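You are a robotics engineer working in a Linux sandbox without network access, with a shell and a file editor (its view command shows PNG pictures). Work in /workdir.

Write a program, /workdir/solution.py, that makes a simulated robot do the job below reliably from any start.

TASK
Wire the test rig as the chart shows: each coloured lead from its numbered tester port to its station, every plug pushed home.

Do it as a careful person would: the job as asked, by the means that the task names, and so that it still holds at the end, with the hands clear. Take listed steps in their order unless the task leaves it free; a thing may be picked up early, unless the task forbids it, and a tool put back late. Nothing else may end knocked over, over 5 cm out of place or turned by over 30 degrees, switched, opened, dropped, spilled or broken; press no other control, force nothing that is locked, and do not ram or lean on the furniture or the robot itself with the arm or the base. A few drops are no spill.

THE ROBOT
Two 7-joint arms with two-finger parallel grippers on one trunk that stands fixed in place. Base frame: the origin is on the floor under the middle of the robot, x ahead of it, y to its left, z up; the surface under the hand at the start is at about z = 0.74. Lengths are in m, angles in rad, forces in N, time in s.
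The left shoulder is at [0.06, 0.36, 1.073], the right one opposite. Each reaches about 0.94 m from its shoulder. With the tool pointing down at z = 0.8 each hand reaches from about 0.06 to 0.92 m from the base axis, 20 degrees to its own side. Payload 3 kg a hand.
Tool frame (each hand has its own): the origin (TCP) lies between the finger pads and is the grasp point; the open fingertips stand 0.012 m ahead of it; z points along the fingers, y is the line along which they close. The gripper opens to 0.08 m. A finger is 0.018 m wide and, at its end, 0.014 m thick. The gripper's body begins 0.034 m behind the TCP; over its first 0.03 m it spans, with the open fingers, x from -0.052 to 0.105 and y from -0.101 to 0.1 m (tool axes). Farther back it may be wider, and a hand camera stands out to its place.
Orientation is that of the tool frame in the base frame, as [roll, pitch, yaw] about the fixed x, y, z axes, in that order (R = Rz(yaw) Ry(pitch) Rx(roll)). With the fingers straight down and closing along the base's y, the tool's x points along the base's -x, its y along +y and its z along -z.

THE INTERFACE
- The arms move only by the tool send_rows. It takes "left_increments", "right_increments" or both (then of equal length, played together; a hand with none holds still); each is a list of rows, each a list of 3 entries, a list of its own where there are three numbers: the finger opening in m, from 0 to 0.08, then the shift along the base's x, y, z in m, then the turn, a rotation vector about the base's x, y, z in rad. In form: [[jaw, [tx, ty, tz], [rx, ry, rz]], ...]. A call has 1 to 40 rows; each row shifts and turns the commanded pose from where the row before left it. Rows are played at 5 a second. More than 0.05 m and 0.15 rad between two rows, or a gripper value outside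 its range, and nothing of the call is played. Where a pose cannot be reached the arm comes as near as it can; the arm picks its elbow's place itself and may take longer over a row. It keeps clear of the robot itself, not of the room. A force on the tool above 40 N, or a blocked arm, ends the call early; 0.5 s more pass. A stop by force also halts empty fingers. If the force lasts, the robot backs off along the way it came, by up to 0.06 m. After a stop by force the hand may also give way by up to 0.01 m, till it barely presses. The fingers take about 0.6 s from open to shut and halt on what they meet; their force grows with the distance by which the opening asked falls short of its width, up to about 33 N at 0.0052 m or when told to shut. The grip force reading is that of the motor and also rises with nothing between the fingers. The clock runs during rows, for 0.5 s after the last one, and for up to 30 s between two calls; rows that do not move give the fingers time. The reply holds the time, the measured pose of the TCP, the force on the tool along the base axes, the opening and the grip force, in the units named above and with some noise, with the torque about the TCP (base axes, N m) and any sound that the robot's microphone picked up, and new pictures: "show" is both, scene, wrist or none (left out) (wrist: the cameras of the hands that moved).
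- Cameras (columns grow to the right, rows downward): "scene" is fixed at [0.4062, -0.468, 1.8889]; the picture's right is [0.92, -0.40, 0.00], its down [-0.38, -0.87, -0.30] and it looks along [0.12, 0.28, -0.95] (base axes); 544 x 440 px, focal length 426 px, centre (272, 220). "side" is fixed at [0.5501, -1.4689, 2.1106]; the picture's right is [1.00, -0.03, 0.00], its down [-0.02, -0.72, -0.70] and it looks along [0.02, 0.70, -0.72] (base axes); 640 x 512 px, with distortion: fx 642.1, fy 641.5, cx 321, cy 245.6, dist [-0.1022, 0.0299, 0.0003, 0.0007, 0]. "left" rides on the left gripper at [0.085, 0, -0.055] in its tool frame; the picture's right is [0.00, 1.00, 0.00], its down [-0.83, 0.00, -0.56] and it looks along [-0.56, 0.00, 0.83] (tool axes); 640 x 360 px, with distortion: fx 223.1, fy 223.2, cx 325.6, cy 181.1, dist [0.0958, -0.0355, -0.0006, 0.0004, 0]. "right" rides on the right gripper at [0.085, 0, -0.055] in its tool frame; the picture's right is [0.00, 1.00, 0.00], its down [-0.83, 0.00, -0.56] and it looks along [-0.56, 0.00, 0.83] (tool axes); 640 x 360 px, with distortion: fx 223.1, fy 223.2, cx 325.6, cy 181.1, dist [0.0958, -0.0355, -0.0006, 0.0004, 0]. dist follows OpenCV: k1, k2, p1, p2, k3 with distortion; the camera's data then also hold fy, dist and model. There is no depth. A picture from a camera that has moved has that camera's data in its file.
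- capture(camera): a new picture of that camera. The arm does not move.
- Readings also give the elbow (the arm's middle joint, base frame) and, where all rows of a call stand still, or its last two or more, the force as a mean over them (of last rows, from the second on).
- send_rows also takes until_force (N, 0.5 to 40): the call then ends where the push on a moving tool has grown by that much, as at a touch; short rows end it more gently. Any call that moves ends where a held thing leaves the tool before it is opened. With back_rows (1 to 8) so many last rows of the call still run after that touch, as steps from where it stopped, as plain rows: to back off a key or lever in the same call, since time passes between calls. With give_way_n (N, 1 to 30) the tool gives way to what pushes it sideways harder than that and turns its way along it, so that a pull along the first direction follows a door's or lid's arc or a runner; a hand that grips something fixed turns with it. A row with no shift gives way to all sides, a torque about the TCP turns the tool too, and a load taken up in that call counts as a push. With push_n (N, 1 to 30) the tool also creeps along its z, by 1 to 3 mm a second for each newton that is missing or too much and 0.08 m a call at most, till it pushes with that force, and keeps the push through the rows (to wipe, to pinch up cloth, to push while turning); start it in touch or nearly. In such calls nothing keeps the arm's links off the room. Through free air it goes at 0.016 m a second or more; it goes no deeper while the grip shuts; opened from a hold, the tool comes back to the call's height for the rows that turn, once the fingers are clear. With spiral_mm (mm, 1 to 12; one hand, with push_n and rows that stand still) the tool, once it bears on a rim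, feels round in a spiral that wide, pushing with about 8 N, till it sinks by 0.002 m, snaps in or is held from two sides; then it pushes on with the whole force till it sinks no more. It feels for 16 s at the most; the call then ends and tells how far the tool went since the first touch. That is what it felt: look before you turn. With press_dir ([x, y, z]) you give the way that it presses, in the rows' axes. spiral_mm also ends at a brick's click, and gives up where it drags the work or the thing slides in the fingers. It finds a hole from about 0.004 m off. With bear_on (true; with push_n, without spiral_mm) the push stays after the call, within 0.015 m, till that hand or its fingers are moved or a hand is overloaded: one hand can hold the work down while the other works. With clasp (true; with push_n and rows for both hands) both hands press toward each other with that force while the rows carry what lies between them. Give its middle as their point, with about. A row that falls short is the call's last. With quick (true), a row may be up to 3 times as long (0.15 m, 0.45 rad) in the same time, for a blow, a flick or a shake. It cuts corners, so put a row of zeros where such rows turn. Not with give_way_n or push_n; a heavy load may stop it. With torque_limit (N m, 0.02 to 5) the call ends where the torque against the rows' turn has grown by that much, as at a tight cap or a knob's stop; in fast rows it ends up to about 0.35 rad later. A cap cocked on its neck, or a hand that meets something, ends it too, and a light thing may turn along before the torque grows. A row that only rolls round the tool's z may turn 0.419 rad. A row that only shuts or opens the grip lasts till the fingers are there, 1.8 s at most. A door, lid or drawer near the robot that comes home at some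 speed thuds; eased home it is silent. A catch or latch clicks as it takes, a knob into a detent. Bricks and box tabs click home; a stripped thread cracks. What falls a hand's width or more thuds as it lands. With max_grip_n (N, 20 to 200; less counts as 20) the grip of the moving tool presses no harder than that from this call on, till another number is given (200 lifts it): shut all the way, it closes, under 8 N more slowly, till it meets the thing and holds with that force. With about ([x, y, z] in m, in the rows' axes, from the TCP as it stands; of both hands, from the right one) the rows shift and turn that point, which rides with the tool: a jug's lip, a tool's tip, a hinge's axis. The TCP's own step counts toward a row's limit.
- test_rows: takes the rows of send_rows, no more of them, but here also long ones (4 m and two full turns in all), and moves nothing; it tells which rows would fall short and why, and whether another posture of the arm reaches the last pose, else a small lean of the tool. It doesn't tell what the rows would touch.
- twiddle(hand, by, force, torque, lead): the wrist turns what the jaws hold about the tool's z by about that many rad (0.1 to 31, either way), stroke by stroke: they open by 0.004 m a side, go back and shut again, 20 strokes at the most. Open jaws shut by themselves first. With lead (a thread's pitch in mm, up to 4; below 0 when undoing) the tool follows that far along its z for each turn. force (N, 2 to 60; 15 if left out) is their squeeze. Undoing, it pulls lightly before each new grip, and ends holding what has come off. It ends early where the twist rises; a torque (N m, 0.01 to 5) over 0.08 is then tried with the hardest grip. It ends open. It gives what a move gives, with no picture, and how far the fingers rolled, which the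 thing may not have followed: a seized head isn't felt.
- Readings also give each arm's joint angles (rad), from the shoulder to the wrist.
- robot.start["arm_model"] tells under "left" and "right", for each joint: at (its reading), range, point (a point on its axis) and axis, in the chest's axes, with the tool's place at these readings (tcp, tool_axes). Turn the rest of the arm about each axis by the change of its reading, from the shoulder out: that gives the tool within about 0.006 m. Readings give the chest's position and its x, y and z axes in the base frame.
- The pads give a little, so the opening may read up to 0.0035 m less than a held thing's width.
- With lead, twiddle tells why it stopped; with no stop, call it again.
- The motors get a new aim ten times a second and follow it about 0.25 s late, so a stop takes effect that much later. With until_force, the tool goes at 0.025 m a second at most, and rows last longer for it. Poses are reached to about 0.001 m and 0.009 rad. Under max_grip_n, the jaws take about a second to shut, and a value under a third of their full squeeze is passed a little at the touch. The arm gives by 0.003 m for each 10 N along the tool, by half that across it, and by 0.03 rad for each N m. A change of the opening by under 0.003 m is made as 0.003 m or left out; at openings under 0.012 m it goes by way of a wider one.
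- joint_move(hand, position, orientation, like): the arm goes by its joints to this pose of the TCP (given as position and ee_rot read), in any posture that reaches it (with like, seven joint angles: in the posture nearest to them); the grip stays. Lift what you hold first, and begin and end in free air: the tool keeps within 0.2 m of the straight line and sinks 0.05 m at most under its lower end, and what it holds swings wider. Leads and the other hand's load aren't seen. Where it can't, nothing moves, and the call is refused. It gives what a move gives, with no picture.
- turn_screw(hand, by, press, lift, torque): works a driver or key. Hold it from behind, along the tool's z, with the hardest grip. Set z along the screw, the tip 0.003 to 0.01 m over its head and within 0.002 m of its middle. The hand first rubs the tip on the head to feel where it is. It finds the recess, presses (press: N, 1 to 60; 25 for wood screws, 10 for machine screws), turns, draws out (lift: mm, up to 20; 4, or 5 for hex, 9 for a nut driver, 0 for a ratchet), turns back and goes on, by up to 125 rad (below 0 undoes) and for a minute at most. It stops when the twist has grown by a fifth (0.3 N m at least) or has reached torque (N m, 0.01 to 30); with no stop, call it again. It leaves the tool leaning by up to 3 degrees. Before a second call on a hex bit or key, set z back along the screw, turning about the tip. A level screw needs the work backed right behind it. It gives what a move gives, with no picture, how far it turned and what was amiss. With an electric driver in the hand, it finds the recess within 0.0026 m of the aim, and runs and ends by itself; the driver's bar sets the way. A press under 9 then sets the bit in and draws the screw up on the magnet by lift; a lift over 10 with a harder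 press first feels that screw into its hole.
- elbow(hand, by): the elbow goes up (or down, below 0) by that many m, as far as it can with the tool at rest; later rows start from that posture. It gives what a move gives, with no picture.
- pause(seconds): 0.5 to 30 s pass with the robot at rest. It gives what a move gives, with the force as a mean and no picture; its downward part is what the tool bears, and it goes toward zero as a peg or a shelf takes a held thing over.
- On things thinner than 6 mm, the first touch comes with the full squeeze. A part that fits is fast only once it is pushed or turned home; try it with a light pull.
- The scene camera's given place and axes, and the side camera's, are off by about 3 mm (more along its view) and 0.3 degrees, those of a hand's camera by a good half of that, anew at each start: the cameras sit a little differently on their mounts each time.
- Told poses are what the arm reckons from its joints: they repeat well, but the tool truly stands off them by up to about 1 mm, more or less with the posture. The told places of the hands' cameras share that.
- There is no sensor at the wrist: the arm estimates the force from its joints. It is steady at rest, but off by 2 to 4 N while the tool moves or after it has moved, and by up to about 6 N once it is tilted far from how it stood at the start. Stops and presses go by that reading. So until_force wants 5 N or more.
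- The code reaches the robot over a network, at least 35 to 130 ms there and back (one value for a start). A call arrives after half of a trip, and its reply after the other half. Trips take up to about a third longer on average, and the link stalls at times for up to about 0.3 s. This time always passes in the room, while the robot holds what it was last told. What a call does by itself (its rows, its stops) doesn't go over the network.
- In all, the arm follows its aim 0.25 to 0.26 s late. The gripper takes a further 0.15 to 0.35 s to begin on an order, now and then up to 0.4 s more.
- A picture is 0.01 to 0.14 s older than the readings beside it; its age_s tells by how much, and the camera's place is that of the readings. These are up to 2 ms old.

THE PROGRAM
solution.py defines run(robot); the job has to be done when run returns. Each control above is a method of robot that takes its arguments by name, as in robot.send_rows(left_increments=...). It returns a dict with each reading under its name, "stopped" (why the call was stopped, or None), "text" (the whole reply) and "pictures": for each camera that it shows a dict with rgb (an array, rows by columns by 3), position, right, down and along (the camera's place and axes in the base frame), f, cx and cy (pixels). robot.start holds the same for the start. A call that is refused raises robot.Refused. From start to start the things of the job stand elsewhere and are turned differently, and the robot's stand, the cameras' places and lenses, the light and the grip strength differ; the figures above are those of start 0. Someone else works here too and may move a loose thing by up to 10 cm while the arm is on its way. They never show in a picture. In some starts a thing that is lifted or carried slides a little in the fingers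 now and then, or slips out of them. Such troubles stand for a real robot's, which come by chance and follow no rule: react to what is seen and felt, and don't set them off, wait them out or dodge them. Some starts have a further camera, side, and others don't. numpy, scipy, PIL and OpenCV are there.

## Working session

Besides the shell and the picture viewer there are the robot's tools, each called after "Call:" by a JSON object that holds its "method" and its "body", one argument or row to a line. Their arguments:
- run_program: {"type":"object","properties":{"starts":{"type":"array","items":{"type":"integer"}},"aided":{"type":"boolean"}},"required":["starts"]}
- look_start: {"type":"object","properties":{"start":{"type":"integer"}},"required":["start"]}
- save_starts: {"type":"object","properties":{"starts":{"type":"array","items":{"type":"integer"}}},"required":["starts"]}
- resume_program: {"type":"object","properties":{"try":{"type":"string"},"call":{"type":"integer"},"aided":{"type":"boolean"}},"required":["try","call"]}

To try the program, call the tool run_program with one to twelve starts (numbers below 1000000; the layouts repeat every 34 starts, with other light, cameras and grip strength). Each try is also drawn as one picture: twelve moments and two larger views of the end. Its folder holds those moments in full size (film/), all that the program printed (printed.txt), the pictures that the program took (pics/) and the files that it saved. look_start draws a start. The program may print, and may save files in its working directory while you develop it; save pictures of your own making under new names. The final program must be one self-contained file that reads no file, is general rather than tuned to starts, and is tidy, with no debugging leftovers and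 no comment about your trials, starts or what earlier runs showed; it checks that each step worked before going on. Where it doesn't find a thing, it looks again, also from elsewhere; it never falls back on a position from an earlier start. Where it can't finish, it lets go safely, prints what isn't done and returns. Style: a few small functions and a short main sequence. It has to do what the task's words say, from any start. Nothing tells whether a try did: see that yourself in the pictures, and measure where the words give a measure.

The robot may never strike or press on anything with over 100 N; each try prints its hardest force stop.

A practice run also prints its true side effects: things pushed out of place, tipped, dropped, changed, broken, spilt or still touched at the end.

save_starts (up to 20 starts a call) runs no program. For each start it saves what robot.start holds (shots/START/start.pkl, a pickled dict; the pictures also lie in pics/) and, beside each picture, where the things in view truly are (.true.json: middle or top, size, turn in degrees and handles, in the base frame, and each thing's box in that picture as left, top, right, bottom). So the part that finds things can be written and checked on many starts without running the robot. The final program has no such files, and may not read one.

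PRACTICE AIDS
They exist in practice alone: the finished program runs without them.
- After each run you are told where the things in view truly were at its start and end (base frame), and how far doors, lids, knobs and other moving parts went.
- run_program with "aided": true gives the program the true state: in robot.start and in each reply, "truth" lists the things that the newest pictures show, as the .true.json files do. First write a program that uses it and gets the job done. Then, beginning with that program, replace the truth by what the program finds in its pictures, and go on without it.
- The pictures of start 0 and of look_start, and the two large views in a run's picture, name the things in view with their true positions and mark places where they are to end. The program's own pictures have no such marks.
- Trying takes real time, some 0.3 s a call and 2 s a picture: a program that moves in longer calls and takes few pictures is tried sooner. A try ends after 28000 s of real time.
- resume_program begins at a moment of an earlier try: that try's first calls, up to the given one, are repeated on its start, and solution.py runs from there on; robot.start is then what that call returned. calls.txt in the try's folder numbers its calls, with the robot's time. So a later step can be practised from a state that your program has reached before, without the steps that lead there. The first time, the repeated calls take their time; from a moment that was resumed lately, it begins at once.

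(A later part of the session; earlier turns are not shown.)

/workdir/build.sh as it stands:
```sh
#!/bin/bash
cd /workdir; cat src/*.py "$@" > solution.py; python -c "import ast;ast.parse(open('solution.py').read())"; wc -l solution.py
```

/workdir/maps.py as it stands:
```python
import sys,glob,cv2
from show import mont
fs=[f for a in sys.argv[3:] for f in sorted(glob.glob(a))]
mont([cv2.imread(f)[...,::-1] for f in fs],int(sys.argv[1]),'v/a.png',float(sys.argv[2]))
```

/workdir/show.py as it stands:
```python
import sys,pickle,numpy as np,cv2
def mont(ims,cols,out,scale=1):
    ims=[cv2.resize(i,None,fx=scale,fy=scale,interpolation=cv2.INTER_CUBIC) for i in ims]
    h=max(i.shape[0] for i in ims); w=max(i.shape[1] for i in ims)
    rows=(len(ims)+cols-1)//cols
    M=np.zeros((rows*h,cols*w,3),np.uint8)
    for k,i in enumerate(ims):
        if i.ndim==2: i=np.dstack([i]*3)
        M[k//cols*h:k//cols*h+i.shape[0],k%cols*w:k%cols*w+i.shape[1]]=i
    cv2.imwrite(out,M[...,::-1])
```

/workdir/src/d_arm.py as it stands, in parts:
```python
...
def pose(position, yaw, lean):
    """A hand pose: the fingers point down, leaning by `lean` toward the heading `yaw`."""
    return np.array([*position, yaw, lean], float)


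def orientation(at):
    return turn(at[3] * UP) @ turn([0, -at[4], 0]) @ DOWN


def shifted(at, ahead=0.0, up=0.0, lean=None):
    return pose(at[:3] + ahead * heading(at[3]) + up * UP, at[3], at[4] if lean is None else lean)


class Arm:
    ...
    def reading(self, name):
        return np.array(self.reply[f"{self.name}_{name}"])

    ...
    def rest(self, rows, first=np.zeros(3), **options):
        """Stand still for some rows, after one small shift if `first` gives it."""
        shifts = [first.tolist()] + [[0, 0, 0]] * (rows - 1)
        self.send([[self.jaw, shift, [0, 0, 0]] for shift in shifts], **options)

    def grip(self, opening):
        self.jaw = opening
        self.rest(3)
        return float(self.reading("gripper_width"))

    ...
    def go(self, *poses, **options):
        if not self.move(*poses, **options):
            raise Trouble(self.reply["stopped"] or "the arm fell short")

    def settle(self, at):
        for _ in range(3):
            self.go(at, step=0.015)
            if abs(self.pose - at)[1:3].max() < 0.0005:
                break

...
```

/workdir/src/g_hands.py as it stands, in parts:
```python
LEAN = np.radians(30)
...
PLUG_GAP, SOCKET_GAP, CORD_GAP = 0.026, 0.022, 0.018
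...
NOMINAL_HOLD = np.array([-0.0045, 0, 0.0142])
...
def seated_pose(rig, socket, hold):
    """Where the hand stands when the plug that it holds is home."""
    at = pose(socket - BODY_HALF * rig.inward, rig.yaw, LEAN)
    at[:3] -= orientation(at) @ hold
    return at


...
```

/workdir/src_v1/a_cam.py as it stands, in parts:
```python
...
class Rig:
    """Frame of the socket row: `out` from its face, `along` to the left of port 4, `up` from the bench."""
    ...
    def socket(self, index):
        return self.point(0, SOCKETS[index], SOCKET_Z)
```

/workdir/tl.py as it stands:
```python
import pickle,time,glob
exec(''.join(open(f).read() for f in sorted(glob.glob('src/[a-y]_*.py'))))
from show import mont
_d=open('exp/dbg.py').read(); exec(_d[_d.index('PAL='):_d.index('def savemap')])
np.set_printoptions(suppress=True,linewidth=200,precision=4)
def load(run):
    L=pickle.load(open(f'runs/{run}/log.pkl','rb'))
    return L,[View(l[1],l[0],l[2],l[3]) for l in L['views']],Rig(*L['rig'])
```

View /workdir/v/a.png

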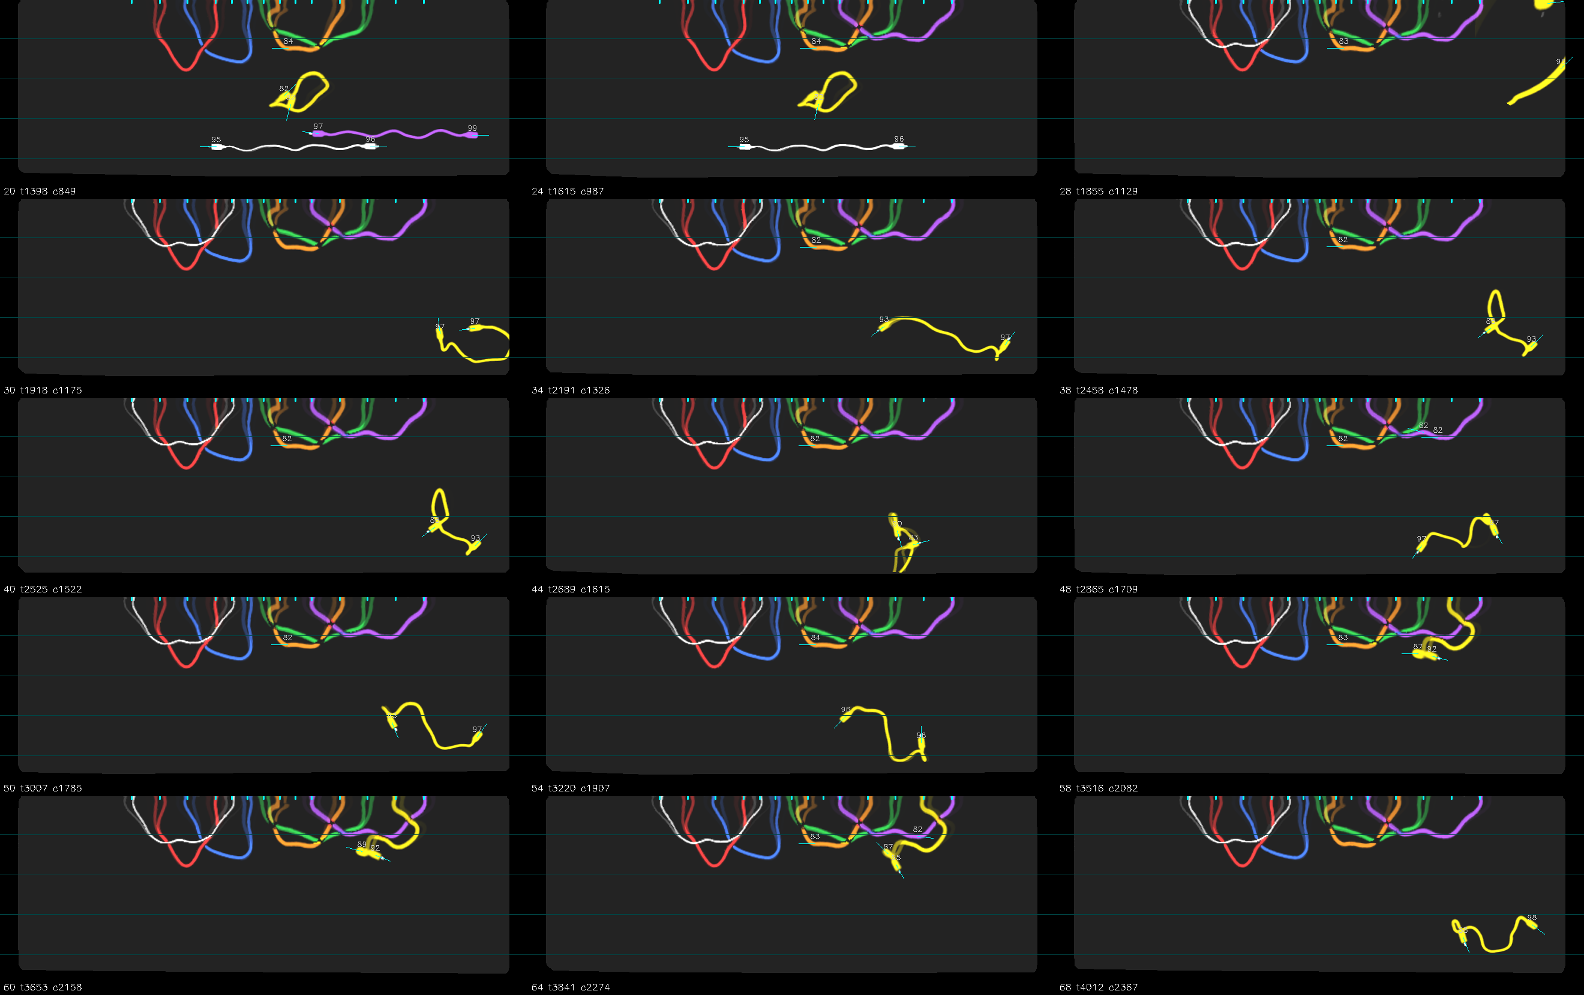

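```bash
cd /workdir; grep -nE "^(MAP|PICK|PINCH|RAKE|PULL|LOWER|Trying|   !!|   JOINT)" runs/016_start5/out.txt | cut -c1-130 | awk '/MAP 9 /,/MAP 20 /' | cut -c1-100; python maps.py 3 0.6 'runs/016_start5/map0[89].png' 'runs/016_start5/map1[0-9].png'; grep -h "^ socket" runs/016_*/out.txt | awk '{k=$2; n[k]++; if ($0 ~ /\[0\. 0\. 0\.\]/) z[k]++} END {for (k in n) print k, n[k], z[k]+0}' | sort -n | tr '\n' ';'; python - <<'E'
import pickle
for s in (0,1,2,4,5,6,7,8): print(s,[round(float(x),4) for x in pickle.load(open(f'runs/016_start{s}/log.pkl','rb'))['rig']])
E
```

```text
224:MAP 9 t642 c373 | r(0.25,-0.39) r(0.35,-0.02) o(0.12,-0.06) y(0.28,-0.07) y(0.32,0.32) g(0.40,-0
226:PICK left blue [0.26  0.52  0.007] 1.57
236:LOWER [ 0.203 -0.07 ] [0.059 0.19 ]
238:   JOINT left 669.8 [ 0.52  -0.16   1.149] [ 1.5  0.7 -1.   1.2  0.3  1.6  1.6] 
253:MAP 10 t718 c423 | r(0.25,-0.39) r(0.35,-0.02) y(0.28,-0.07) y(0.31,0.32) g(0.41,-0.14) g(0.40,-
254:PICK left blue [ 0.235 -0.089  0.007] -1.83
272:   JOINT left 773.0 [0.34  0.53  1.073] [-0.5 -0.7 -0.   2.7 -0.   1.1 -0.5] 
279:MAP 11 t787 c468 | r(0.25,-0.39) r(0.35,-0.02) o(0.12,-0.06) y(0.28,-0.07) y(0.31,0.32) g(0.41,-
281:PICK right yellow [0.314 0.315 0.007] 1.57
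291:LOWER [ 0.203 -0.07 ] [ 0.059 -0.33 ]
301:Trying anew: the plug did not go home
312:MAP 12 t903 c530 | r(0.25,-0.39) r(0.35,-0.02) o(0.12,-0.06) y(0.24,-0.06) y(0.31,0.31) g(0.41,-
313:PICK right yellow [ 0.239 -0.061  0.007] -1.31
323:LOWER [ 0.237 -0.101] [ 0.059 -0.33 ]
334:Trying anew: the plug did not go home
345:MAP 13 t998 c590 | r(0.25,-0.39) r(0.35,-0.02) o(0.12,-0.06) y(0.26,-0.07) g(0.40,-0.52) g(0.40,
347:PICK right yellow [ 0.263 -0.067  0.007] 2.88
352:Trying anew: the plug is not where it was seen
361:MAP 14 t1036 c613 | r(0.25,-0.39) r(0.35,-0.02) y(0.26,-0.07) y(0.24,-0.05) g(0.41,-0.14) g(0.40
363:PICK right green [ 0.406 -0.135  0.007] 1.57
373:LOWER [0.203 0.   ] [ 0.059 -0.26 ]
389:MAP 15 t1105 c661 | r(0.25,-0.39) r(0.35,-0.02) o(0.12,-0.06) y(0.27,-0.07) y(0.24,-0.05) g(0.22
390:PICK right green [0.223 0.019 0.007] 1.83
413:MAP 16 t1166 c704 | r(0.25,-0.39) r(0.35,-0.02) o(0.12,-0.06) p(0.34,-0.52) p(0.34,-0.13) w(0.37
415:PINCH right red [ 0.25  -0.387  0.014] -1.18 0.026
422:LOWER [ 0.3  -0.18] [0.3  0.16]
433:MAP 17 t1231 c734 | r(0.30,-0.23) r(0.30,0.16) o(0.12,-0.06) p(0.34,-0.52) p(0.34,-0.14) w(0.37,
434:PICK left red [0.301 0.156 0.007] 1.7
444:LOWER [0.267 0.066] [0.059 0.26 ]
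446:   JOINT left 1256.2 [ 0.456 -0.024  1.149] [ 0.6 -0.   0.2  1.9 -0.2  1.2  1.5] 
461:MAP 18 t1304 c783 | r(0.31,0.04) o(0.13,-0.12) o(0.12,-0.06) y(0.26,-0.07) p(0.34,-0.52) p(0.34,
462:PICK left red [0.31  0.036 0.007] -2.36
487:MAP 19 t1369 c829 | y(0.26,-0.07) y(0.24,-0.05) p(0.34,-0.52) p(0.34,-0.13) w(0.37,-0.27) w(0.37
488:PICK right yellow [ 0.242 -0.051  0.007] -0.79
491:Trying anew: the plug is not where it was seen
500:MAP 20 t1398 c849 | o(0.12,-0.06) y(0.24,-0.05) y(0.27,-0.07) p(0.34,-0.52) p(0.34,-0.14) w(0.37
0 9 9;1 9 7;2 9 9;3 8 0;4 8 6;5 10 7;6 8 0;7 8 8;8 8 5;9 9 5;10 12 4;11 12 7;12 26 8;13 8 3;0 [0.7226, -0.1402, 0.7378, -0.0004]
1 [0.7728, -0.0899, 0.7394, 0.0025]
2 [0.7716, -0.0405, 0.7384, 0.0001]
4 [0.7726, 0.0097, 0.738, 0.0002]
5 [0.723, -0.0904, 0.739, -0.001]
6 [0.7218, -0.0908, 0.7388, -0.0008]
7 [0.7237, -0.0392, 0.7384, 0.0024]
8 [0.7227, -0.0903, 0.7389, 0.0011]
```

View /workdir/v/a.png

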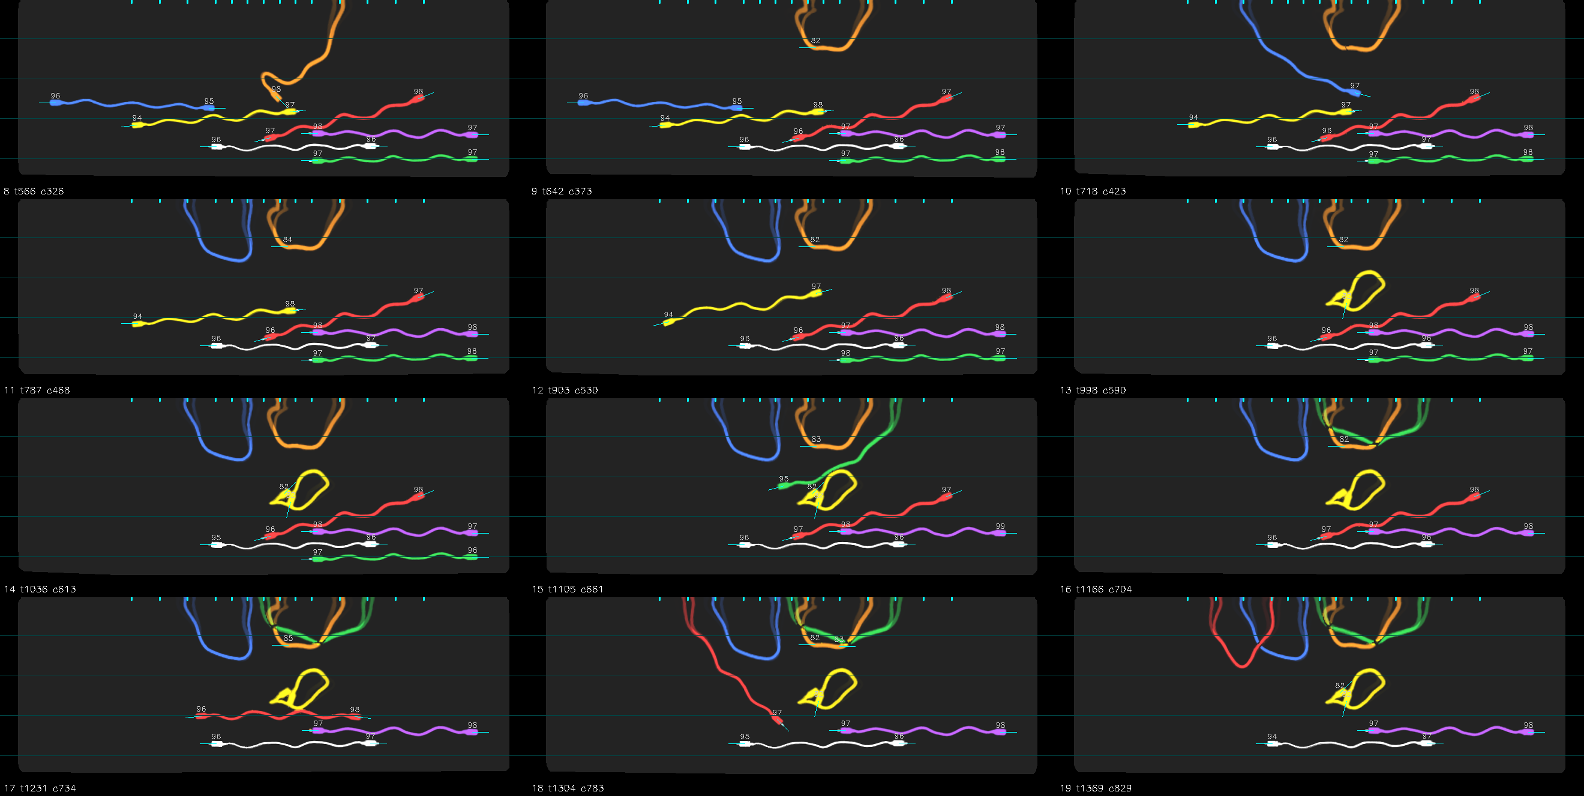

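```bash
cd /workdir; cat > ins.py <<'E'
import re,glob,sys,pickle,numpy as np
S=np.concatenate([0.12-0.04*np.arange(7),[0.33,0.26,0.19,-0.19,-0.26,-0.33,-0.40]])
def nums(s): return [float(x) for x in re.findall(r'-?\d+\.?\d*',s)]
def records(pat):
  out=[]
  for d in sorted(glob.glob('runs/'+pat)):
    L=pickle.load(open(d+'/log.pkl','rb')); rig=L['rig']; y0=round((rig[1]+.04)/.05)*.05-.04
    r=None
    for l in open(d+'/out.txt'):
        if l.startswith('PICK'): r=dict(run=d[5:],arm=l.split()[1],col=l.split()[2],push=[])
        if r is None: continue
        if l.startswith(' fit'): r['score']=nums(l)[0]; r['z']=nums(l)[-1]
        if l.startswith(' hold'): r['hold']=nums(l)[:3]; r['grip']=nums(l)[-1]
        if l.startswith(' socket'):
            n=nums(l); r['idx']=int(n[0]); r['seen']=any(n[1:]); r['dy']=(rig[1]+S[r['idx']]*np.cos(rig[3])-y0-S[r['idx']])*1e3+n[2]; r['sz']=(rig[2]+.04-.78)*1e3+n[3]; r['dz']=r['sz']-(r['z']-.747)*1e3
        if l.startswith(' PUSH') and not r['push']:
            tr=[(float(a),float(b),bool(c)) for a,b,c in re.findall(r'(-?\d+\.\d):(-?\d+)(\*?)',l.split('|')[0])]
            r['push']=tr; r['ok']='True' in l; k=next((i for i,t in enumerate(tr) if t[2]),len(tr)); r['peak']=max(t[1] for t in tr[:k]); r['end']=tr[k-1][0]; r['yz']=nums(l.split('|')[1])[:2]; out.append(r)
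  return out
if __name__=='__main__':
    R=[r for p in sys.argv[1:] for r in records(p)]
    import cv2
    im=np.full((700,1400,3),255,np.uint8)
    for r in R:
        o=0 if r['arm']=='left' else 700
        c=(0,160,0) if r['ok'] else (0,0,255) if r['end']>-7.2 else (255,0,0)
        cv2.putText(im,'%d%s'%(r['peak'],'*' if r['z']>.7478 else ''),(int(o+350-r['dy']*80),int(350-r['dz']*80)),0,.45,c)
    for o in (0,700):
        for k in range(-4,5): cv2.line(im,(o+350+80*k,0),(o+350+80*k,700),(0,0,0) if k==0 else (220,220,220)); cv2.line(im,(o,350+80*k),(o+700,350+80*k),(0,0,0) if k==0 else (220,220,220))
    cv2.imwrite('v/a.png',im); print(len(R),sum(r['ok'] for r in R))
E
python ins.py '013_start[013]' '016_*'
cat > t9.py <<'E'
exec(open('tl.py').read())
from ins import records
ims=[]
for run in ('016_start0','016_start7','016_start4'):
    L,V,rig=load(run); R=records(run); st=L['stand']
    for r,(k,c,i) in zip(R,st):
        if len(ims)<40 and (not r['ok'] or np.random.rand()<.3):
            im=cv2.resize(V[k].rgb[::-1,::-1][50:190,265:365],None,fx=2,fy=2,interpolation=cv2.INTER_CUBIC)
            cv2.putText(im,'%s %d %.1f'%('ok' if r['ok'] else 'NO',r['peak'],r['end']),(2,14),0,.5,(0,255,255)); cv2.putText(im,'z%.1f %s'%(r['z']*1e3-747,'seen' if r['seen'] else ''),(2,30),0,.5,(0,255,255)); ims.append(im)
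mont(ims,8,'v/b.png',1)
E
python t9.py
```

```text
185 153
```

View /workdir/v/a.png

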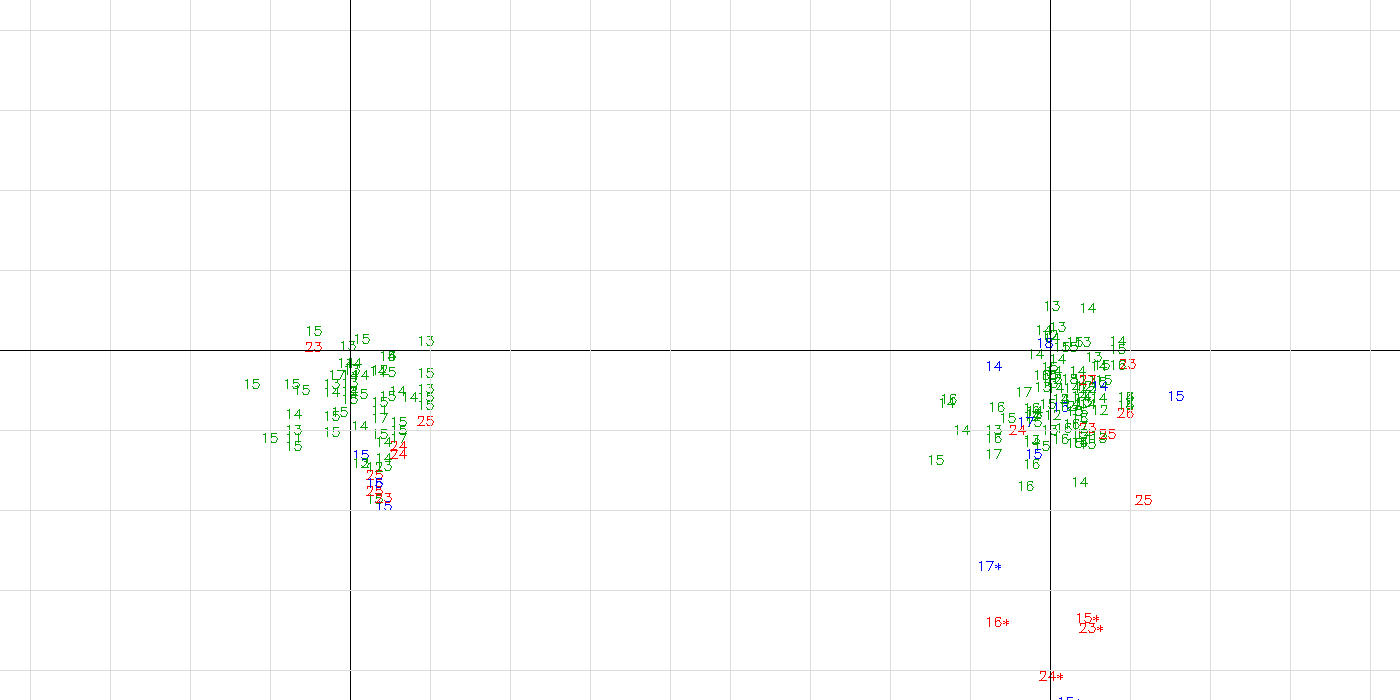

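View /workdir/v/b.png

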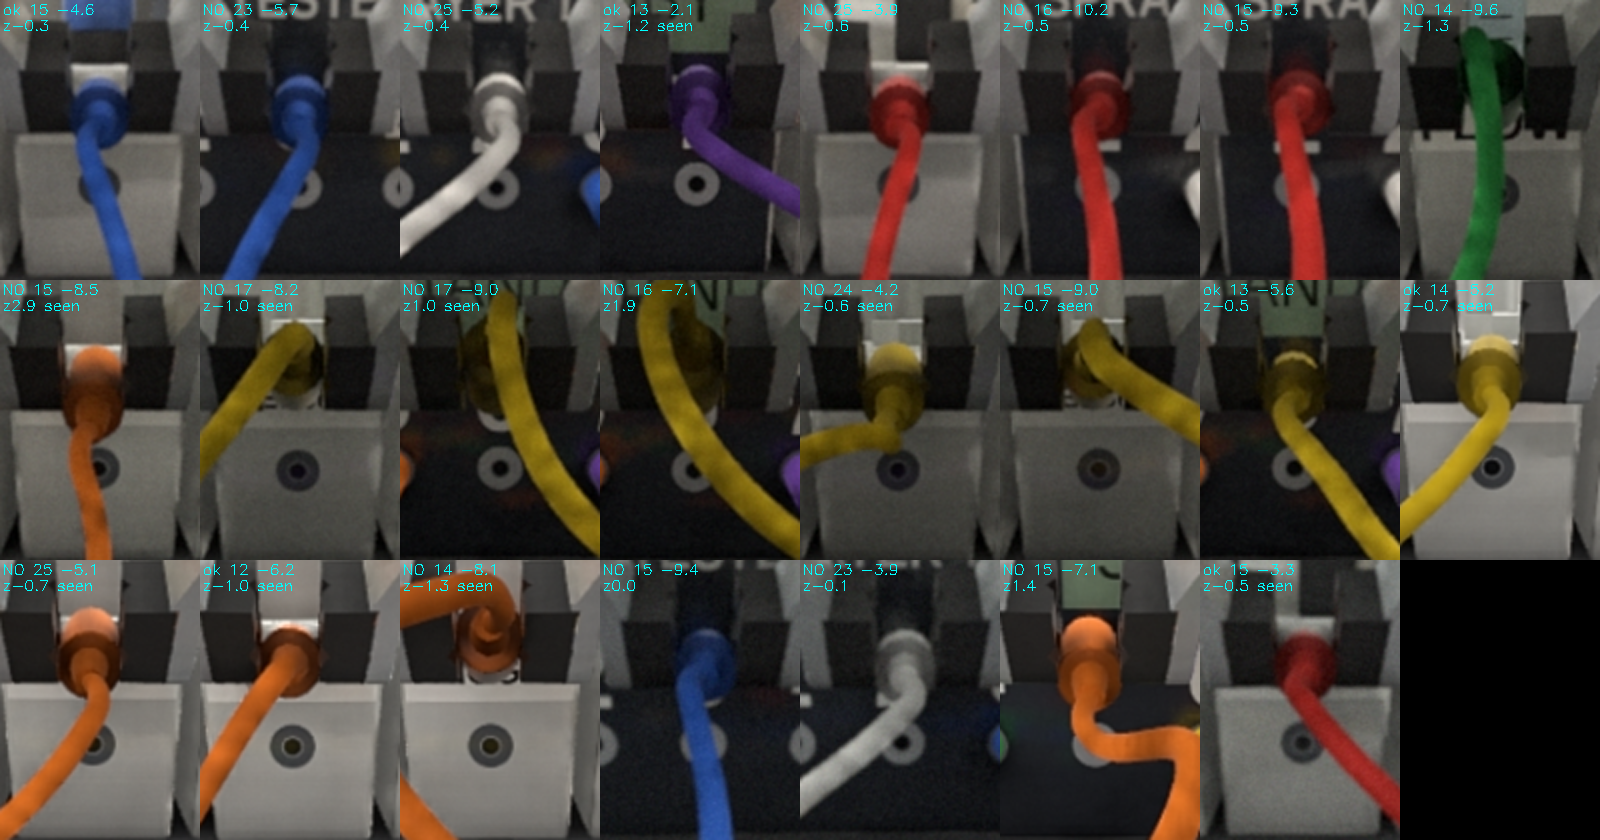

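```bash
cd /workdir; grep -h "^   move" runs/016_*/out.txt runs/013_*/out.txt | awk '{for(i=1;i<=NF;i++) if($i=="w") w=$(i+1); if (w==0 && p>0.001 && p<0.0145) print NR, $0; p=w}' | cut -c1-150 | head; sed -n 291,311p runs/016_start5/out.txt | cut -c1-420
cat > exp/tol.py <<'E'


class Done(Exception): pass
def trial_push(arm, rig, seated, limit=22):
    arm.settle(shifted(seated, -0.013)); arm.rest(2); idle = arm.reading("mean force"); tr = []; snapped = False
    for _ in range(16):
        arm.rest(3, 0.0015 * rig.inward); s = "snap" in arm.reply.get("heard", ""); snapped |= s
        f = idle - arm.reading("mean force"); e = (arm.pose - seated)[:3] * 1e3
        tr.append('%.1f:%.0f(%.1f,%.1f|%.0f,%.0f)%s' % (e[0], f[0], e[1], e[2], f[1], f[2], '*' * s))
        if f[0] > (12 if snapped else 9 if e[0] < -7.5 else limit) or e[0] > 4: break
    return snapped, tr
_ins = insert
def insert(arm, rig, index, hold):
    _ins(arm, rig, index, hold)
    true = Rig(round((rig.origin[0] - .7225) / .05) * .05 + .7225, round((rig.origin[1] + .04) / .05) * .05 - .04, .74, 0.)
    base = seated_pose(true, true.socket(index), NOMINAL_HOLD); tip = true.socket(index)
    trials = [(0,0,0),(0,1,0),(0,-1,0),(0,2,0),(0,-2,0),(1,0,0),(-1,0,0),(2,0,0),(-2,0,0),(0,0,5),(0,0,-5),(0,3,0),(0,-3,0),(3,0,0),(-3,0,0),(0,0,-10),(0,0,8),(0,0,0)]
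    for dy, dz, dp in trials:
        arm.go(shifted(base, -0.003, 0.02)); arm.settle(base); arm.grip(0.0)
        arm.rest(2); idle = arm.reading("mean force"); pk = 0
        for _ in range(14):
            arm.rest(3, -0.0015 * true.inward); pk = max(pk, (arm.reading("mean force") - idle)[0])
            if 'pop' in arm.reply.get('heard', ''): break
        arm.go(shifted(base, -0.02), step=0.005)
        at = pose(tip, 0., LEAN + np.radians(dp)); at[:3] += orientation(at) @ orientation(base).T @ (base[:3] - tip) + [0, dy / 1e3, dz / 1e3]
        arm.go(shifted(at, -0.02), step=0.005)
        ok, tr = trial_push(arm, true, at)
        print('TRIAL', arm.name, index, (dy, dz, dp), 'pull %.0f' % pk, ok, ' '.join(tr[1:]))
        for z in (0, 0.001, -0.001, 0.002):
            if ok: break
            arm.go(shifted(arm.pose, -0.014), step=0.004); arm.go(shifted(base, -0.02), step=0.005)
            ok, tr = trial_push(arm, true, shifted(base, 0, z)); print('   again', z, ok, ' '.join(tr[-4:]))
        if not ok: raise Done
        arm.rest(1, -0.004 * true.inward); arm.grip(SOCKET_GAP)
    raise Done
E
./build.sh exp/dbg.py exp/tol.py
```

```text
5352    move right t 259.8 [ 0.393 -0.271  0.765  1.573  0.   ] err [ 0.8 -0.7  1.1 -0.9 -5. ] F [ 0.  -0.6  0.6] w 0.0 q [ 2.3 -0.5 -2.3  2.7 -1.3  0
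LOWER [ 0.203 -0.07 ] [ 0.059 -0.33 ]
   move right t 813.6 [ 0.52  -0.16   1.149 -0.909  0.2  ] err [-0.7  0.4 -1.3  4.4  1. ] F [ 0.4  0.2 -0.8] w 0.0128 q [ 0.5 -0.2 -0.   2.1 -0.2  1.2  1.5] 
   move right t 820.1 [ 0.664 -0.42   0.824 -0.001  0.524] err [ 0.4  0.6 -0.   3.9  0.4] F [ 1.5  1.4 -1. ] w 0.0128 q [-0.2  0.6  0.1  2.3 -0.3 -0.2  0.1] 
 socket 12 [-0.  -0.5  1.1]
   move right t 821.9 [ 0.673 -0.421  0.79  -0.001  0.524] err [-0.5 -0.2  0.2  4.3 -1.6] F [ 1.9 -0.7 -0.1] w 0.0128 q [-0.2  0.7  0.   2.2 -0.3 -0.3  0.1] 
   move right t 822.6 [ 0.685 -0.421  0.79  -0.001  0.524] err [ 1.3 -0.2  0.1 -6.3  0.4] F [ 1.4 -0.2 -1.4] w 0.0128 q [-0.2  0.7  0.   2.2 -0.3 -0.2  0.1] 
 PUSH False -10.9:0 -9.6:-0 -8.8:2 -8.4:3 -7.5:6 -6.2:8 -5.7:10 -5.1:12 -4.8:15 -3.6:18 -2.8:18 -2.7:20 -1.9:23 | yz [ 1.1 -2.8] Fyz [-1.9 -1.9] w 0.0128
   SPIRAL time_s: 856.4 | left_position: [0.3395, 0.5297, 1.0728] | left_ee_rot: [3.14, 0.001, -3.136] | left_wrist_force: [1.1, 1.1, -0.4] | left_mean force: [0.43, 0.76, 0.19] | left_torque: [-0.3, 0.11, -0.13] | left_gripper_width: 0.08 | left_gripper_force: 0.1 | left_joint angles: [-0.56, -0.714, 0.016, 2.717, 0.01, 1.1
 PUSH False 0.4:10 0.6:13 1.3:16 1.4:19 2.1:21 4.0:21 5.4:21 | yz [ 0.3 -0.5] Fyz [-8.6 -2.6] w 0.0126
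   move right t 868.5 [ 0.598 -0.421  0.84  -0.001  0.524] err [  0.5  -4.9   0.5 -10.8   3.4] F [ 3.6  1.7 -1.1] w 0.0126 q [-0.2  0.4  0.   2.5 -0.3 -0.3  0.1] 
Trying anew: the plug did not go home
   move right t 878.4 [0.408 0.214 0.777 1.659 0.524] err [ 0.8 -0.1  1.   2.4  3.4] F [ 1.1  1.3 -0.5] w 0.0126 q [ 0.3  1.   0.6  1.9 -0.7  0.1 -0.4] 
   move right t 880.1 [0.408 0.214 0.76  1.659 0.524] err [ 0.2 -0.4 -0.1 -0.2  2.4] F [ 1.4  1.7 -0.3] w 0.0126 q [ 0.3  1.   0.6  1.9 -0.7  0.1 -0.4] 
   move right t 883.3 [0.413 0.164 0.98  1.659 0.1  ] err [ 0.1  0.  -0.9 -1.8 -2. ] F [ 1.  -0.4 -1.6] w 0.0256 q [ 0.1  0.5  0.9  1.9 -0.4  0.9 -0.4] 
   move right t 887.1 [ 0.34  -0.53   1.073  0.     0.   ] err [-1.5 -0.1  1.1  1.6  3. ] F [ 2.2  0.3 -1.7] w 0.0798 q [-0.8 -0.7  0.2  2.7  0.2  1.2 -0.7] 
   move left t 890.8 [ 0.433  0.03   1.129 -0.001 -0.1  ] err [1.  0.9 0.1 0.3 2. ] F [1.2 0.6 0.5] w 0.0259 q [-0.3 -0.3  0.9  2.1  0.3  1.3  0.5] 
   move left t 893.5 [ 0.433  0.29   1.129 -0.001 -0.1  ] err [-0.8  0.6 -0.2 -2.5  1. ] F [ 0.1 -0.4  1.4] w 0.0259 q [-0.4 -0.6  0.5  2.4  0.2  1.4 -0. ] 
   move left t 896.9 [0.34  0.53  1.073 0.    0.   ] err [ 1.  -0.5  0.7  1.6 -7. ] F [ 0.1  0.5 -0.5] w 0.08 q [-0.6 -0.7  0.   2.7  0.   1.1 -0.6] 
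   move right t 899.8 [ 0.433 -0.21   1.129 -0.001 -0.1  ] err [ 1.1 -0.6 -0.9  0.7 -3. ] F [ 0.4 -0.5 -1.7] w 0.0798 q [-0.6 -0.6  0.8  2.3  0.4  1.4 -0. ] 
   move right t 902.5 [ 0.433 -0.47   1.129 -0.001 -0.1  ] err [ 0.1 -0.9 -0.9  0.5 -3. ] F [-0.2  0.8 -0.9] w 0.0798 q [-0.8 -0.5  0.4  2.4  0.2  1.3 -0.5] 
   move right t 904.5 [ 0.34  -0.53   1.073  0.     0.   ] err [-0.4  0.2 -0.1 -1.6  7. ] F [ 0.7  1.1 -0.7] w 0.0798 q [-0.8 -0.7  0.2  2.7  0.2  1.2 -0.7] 
1172 solution.py
```

Call:
{"method": "run_program", "body": {
  "starts": [0,3,7,8]
}}

```text
start 0: the program ran to its end; ended at 13535 s after 10105 calls; force stops 0; side effects: none; picture: runs/017_start0/film.png
truly, at the start (base frame, m): red lead middle [0.471, -0.27, 0.743]; red plug middle [0.481, -0.078, 0.747], turned 3.0 degrees; red plug middle [0.46, -0.461, 0.747], turned 171.0 degrees; white lead middle [0.53, -0.406, 0.743]; white plug middle [0.56, -0.217, 0.747], turned -5.0 degrees; white plug middle [0.499, -0.596, 0.747], turned 162.0 degrees; blue lead middle [0.589, 0.14, 0.743]; blue plug middle [0.586, 0.332, 0.747], turned 8.0 degrees; blue plug middle [0.591, -0.052, 0.747], turned 169.0 degrees; green lead middle [0.62, -0.454, 0.743]; green plug middle [0.626, -0.262, 0.747], turned 2.0 degrees; green plug middle [0.613, -0.645, 0.747], turned 170.0 degrees; orange lead middle [0.639, -0.35, 0.743]; orange plug middle [0.646, -0.159, 0.747], turned 1.0 degrees; orange plug middle [0.63, -0.542, 0.747], turned 170.0 degrees; yellow lead middle [0.502, 0.008, 0.743]
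truly, at the end (base frame, m): red lead middle [0.502, -0.045, 0.755]; red plug middle [0.465, -0.11, 0.752], turned 116.0 degrees; red plug middle [0.433, -0.075, 0.747], turned -148.0 degrees; white lead middle [0.589, 0.106, 0.752]; white plug middle [0.706, 0.196, 0.748], turned 138.0 degrees; white plug middle [0.53, -0.036, 0.748], turned -72.0 degrees; blue lead middle [0.607, -0.083, 0.75]; blue plug middle [0.491, -0.192, 0.752], turned -76.0 degrees; blue plug middle [0.68, 0.06, 0.747], turned 95.0 degrees; green lead middle [0.52, -0.386, 0.747]; green plug middle [0.351, -0.313, 0.747], turned 33.0 degrees; green plug middle [0.689, -0.401, 0.747], turned -34.0 degrees; orange lead middle [0.555, -0.262, 0.75]; orange plug middle [0.712, -0.328, 0.747], turned -159.0 degrees; orange plug middle [0.404, -0.189, 0.747], turned 99.0 degrees; yellow lead middle [0.445, -0.485, 0.75]
Not done: the leads red, white, blue, green, orange, yellow, purple

start 3: the program ran to its end; ended at 18195 s after 15191 calls; force stops 0; side effects: none; picture: runs/017_start3/film.png
truly, at the start (base frame, m): red lead middle [0.438, -0.212, 0.743]; red plug middle [0.448, -0.02, 0.747], turned 2.0 degrees; red plug middle [0.426, -0.403, 0.747], turned 171.0 degrees; white lead middle [0.54, -0.259, 0.743]; white plug middle [0.564, -0.069, 0.747], turned -3.0 degrees; white plug middle [0.515, -0.45, 0.747], turned 164.0 degrees; blue lead middle [0.69, 0.215, 0.743]; blue plug middle [0.682, 0.406, 0.747], turned 8.0 degrees; blue plug middle [0.696, 0.023, 0.747], turned 175.0 degrees; green lead middle [0.706, -0.336, 0.743]; green plug middle [0.683, -0.146, 0.747], turned 11.0 degrees; green plug middle [0.728, -0.527, 0.747], turned 178.0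 degrees; orange lead middle [0.6, -0.153, 0.743]; orange plug middle [0.569, 0.036, 0.747], turned 13.0 degrees; orange plug middle [0.63, -0.343, 0.747], turned -178.0 degrees; yellow lead middle [0.477, 0.274, 0.743]
truly, at the end (base frame, m): red lead middle [0.598, 0.156, 0.752]; red plug middle [0.695, 0.278, 0.747], turned -94.0 degrees; red plug middle [0.465, 0.075, 0.749], turned 144.0 degrees; white lead middle [0.603, 0.194, 0.745]; white plug middle [0.684, 0.341, 0.748], turned 119.0 degrees; white plug middle [0.501, 0.084, 0.751], turned -162.0 degrees; blue lead middle [0.627, 0.055, 0.751]; blue plug middle [0.557, -0.099, 0.752], turned -63.0 degrees; blue plug middle [0.686, 0.211, 0.747], turned 99.0 degrees; green lead middle [0.527, -0.236, 0.75]; green plug middle [0.358, -0.222, 0.747], turned 62.0 degrees; green plug middle [0.702, -0.258, 0.747], turned -60.0 degrees; orange lead middle [0.471, -0.004, 0.775]; orange plug middle [0.485, 0.034, 0.747], turned 1.0 degrees; orange plug middle [0.495, -0.08, 0.747], turned -23.0 degrees; yellow lead middle [0.48, -0.155, 0.752]
Not done: the leads red, white, blue, green, orange, yellow, purple

start 7: the program ran to its end; ended at 5950 s after 4256 calls; force stops 0; side effects: none; picture: runs/017_start7/film.png
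truly, at the start (base frame, m): red lead middle [0.393, -0.17, 0.743]; red plug middle [0.421, 0.02, 0.747], turned -3.0 degrees; red plug middle [0.365, -0.36, 0.747], turned 166.0 degrees; white lead middle [0.633, -0.385, 0.745]; white plug middle [0.687, -0.202, 0.747], turned 157.0 degrees; white plug middle [0.592, -0.571, 0.747], turned -15.0 degrees; blue lead middle [0.7, 0.296, 0.743]; blue plug middle [0.735, 0.484, 0.747], turned -6.0 degrees; blue plug middle [0.669, 0.106, 0.747], turned 21.0 degrees; green lead middle [0.629, -0.223, 0.746]; green plug middle [0.579, -0.04, 0.747], turned 17.0 degrees; green plug middle [0.681, -0.406, 0.747], turned -152.0 degrees; orange lead middle [0.637, -0.315, 0.745]; orange plug middle [0.641, -0.126, 0.747], turned -180.0 degrees; orange plug middle [0.639, -0.506, 0.747], turned 0.0 degrees; yellow lead middle [0.519, 0.13, 0.743]
truly, at the end (base frame, m): red lead middle [0.601, 0.083, 0.747]; red plug middle [0.699, 0.218, 0.747], turned 85.0 degrees; red plug middle [0.544, -0.098, 0.747], turned 1.0 degrees; white lead middle [0.606, 0.073, 0.749]; white plug middle [0.595, -0.02, 0.747], turned 84.0 degrees; white plug middle [0.519, 0.032, 0.747], turned -166.0 degrees; blue lead middle [0.458, 0.109, 0.758]; blue plug middle [0.413, 0.101, 0.748], turned 35.0 degrees; blue plug middle [0.447, -0.011, 0.747], turned -69.0 degrees; green lead middle [0.58, -0.198, 0.751]; green plug middle [0.709, -0.3, 0.779], turned 87.0 degrees; green plug middle [0.449, -0.085, 0.747], turned 30.0 degrees; orange lead middle [0.392, -0.379, 0.749]; orange plug middle [0.503, -0.243, 0.747], turned -55.0 degrees; orange plug middle [0.345, -0.54, 0.747], turned -162.0 degrees; yellow lead middle [0.544, -0.315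, 0.76]
b, bench, colours, 0.03) or lay_out(job, bench, in_landing, 0.9)
       ~~~~~~~^^^^^^^^^^^^^^^^^^^^^^^^^^^
  File "solution.py", line 874, in plug_in
    insert(arm, job.rig, index, hold)
    ~~~~~~^^^^^^^^^^^^^^^^^^^^^^^^^^^
  File "solution.py", line 1172, in insert
    raise Done
<run_path>.Done

<run_path>.Done

start 8: the program ran to its end; ended at 15562 s after 11736 calls; force stops 1, the hardest at 48 N; side effects: white lead a is still touched; picture: runs/017_start8/film.png
truly, at the start (base frame, m): red lead middle [0.487, -0.289, 0.744]; red plug middle [0.456, -0.1, 0.747], turned 10.0 degrees; red plug middle [0.52, -0.477, 0.747], turned -170.0 degrees; white lead middle [0.491, -0.295, 0.743]; white plug middle [0.52, -0.105, 0.747], turned 144.0 degrees; white plug middle [0.459, -0.484, 0.747], turned 149.0 degrees; blue lead middle [0.652, 0.256, 0.743]; blue plug middle [0.644, 0.447, 0.747], turned 9.0 degrees; blue plug middle [0.659, 0.064, 0.747], turned 170.0 degrees; green lead middle [0.643, -0.248, 0.743]; green plug middle [0.687, -0.062, 0.747], turned -10.0 degrees; green plug middle [0.598, -0.434, 0.747], turned 162.0 degrees; orange lead middle [0.64, -0.279, 0.744]; orange plug middle [0.587, -0.095, 0.747], turned 18.0 degrees; orange plug middle [0.69, -0.464, 0.747], turned -166.0 degrees; yellow lead middle [0.485, 0.183, 0.743]
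truly, at the end (base frame, m): red lead middle [0.564, 0.122, 0.752]; red plug middle [0.452, -0.002, 0.747], turned 121.0 degrees; red plug middle [0.704, 0.169, 0.747], turned -50.0 degrees; white lead middle [0.531, 0.205, 0.752]; white plug middle [0.704, 0.241, 0.777], turned -87.0 degrees; white plug middle [0.355, 0.137, 0.748], turned 94.0 degrees; blue lead middle [0.599, -0.011, 0.752]; blue plug middle [0.692, 0.118, 0.747], turned -84.0 degrees; blue plug middle [0.524, -0.146, 0.752], turned -88.0 degrees; green lead middle [0.364, -0.418, 0.743]; green plug middle [0.335, -0.229, 0.747], turned -175.0 degrees; green plug middle [0.381, -0.609, 0.748], turned -94.0 degrees; orange lead middle [0.385, -0.424, 0.749]; orange plug middle [0.408, -0.613, 0.747], turned 25.0 degrees; orange plug middle [0.363, -0.236, 0.748], turned 166.0 degrees; yellow lead middle [0.609, -0.186, 0.749]
 729, in push
    force = (idle - arm.reading("mean force")) @ rig.inward
                    ~~~~~~~~~~~^^^^^^^^^^^^^^
  File "solution.py", line 361, in reading
    return np.array(self.reply[f"{self.name}_{name}"])
                    ~~~~~~~~~~^^^^^^^^^^^^^^^^^^^^^^^
KeyError: 'left_mean force'

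KeyError: 'left_mean force'
```

```bash
cd /workdir; ls; wc -l src/*.py; cat build.sh
```

```text
build.sh
exp
geo.py
ins.py
lib0.py
maps.py
mont.py
pics
rigs.pkl
runs
shots
show.py
sm.py
solution.py
src
src_v1
start0
t2.py
t3.py
t4.py
t5.py
t6.py
t7.py
t8.py
t9.py
t_rig.py
tl.py
v
   97 src/a_cam.py
   97 src/b_rig.py
  127 src/c_leads.py
  116 src/d_arm.py
   94 src/e_survey.py
   43 src/f_fit.py
  200 src/g_hands.py
  205 src/h_plan.py
   63 src/z_main.py
 1042 total
#!/bin/bash
cd /workdir; cat src/*.py "$@" > solution.py; python -c "import ast;ast.parse(open('solution.py').read())"; wc -l solution.py
```

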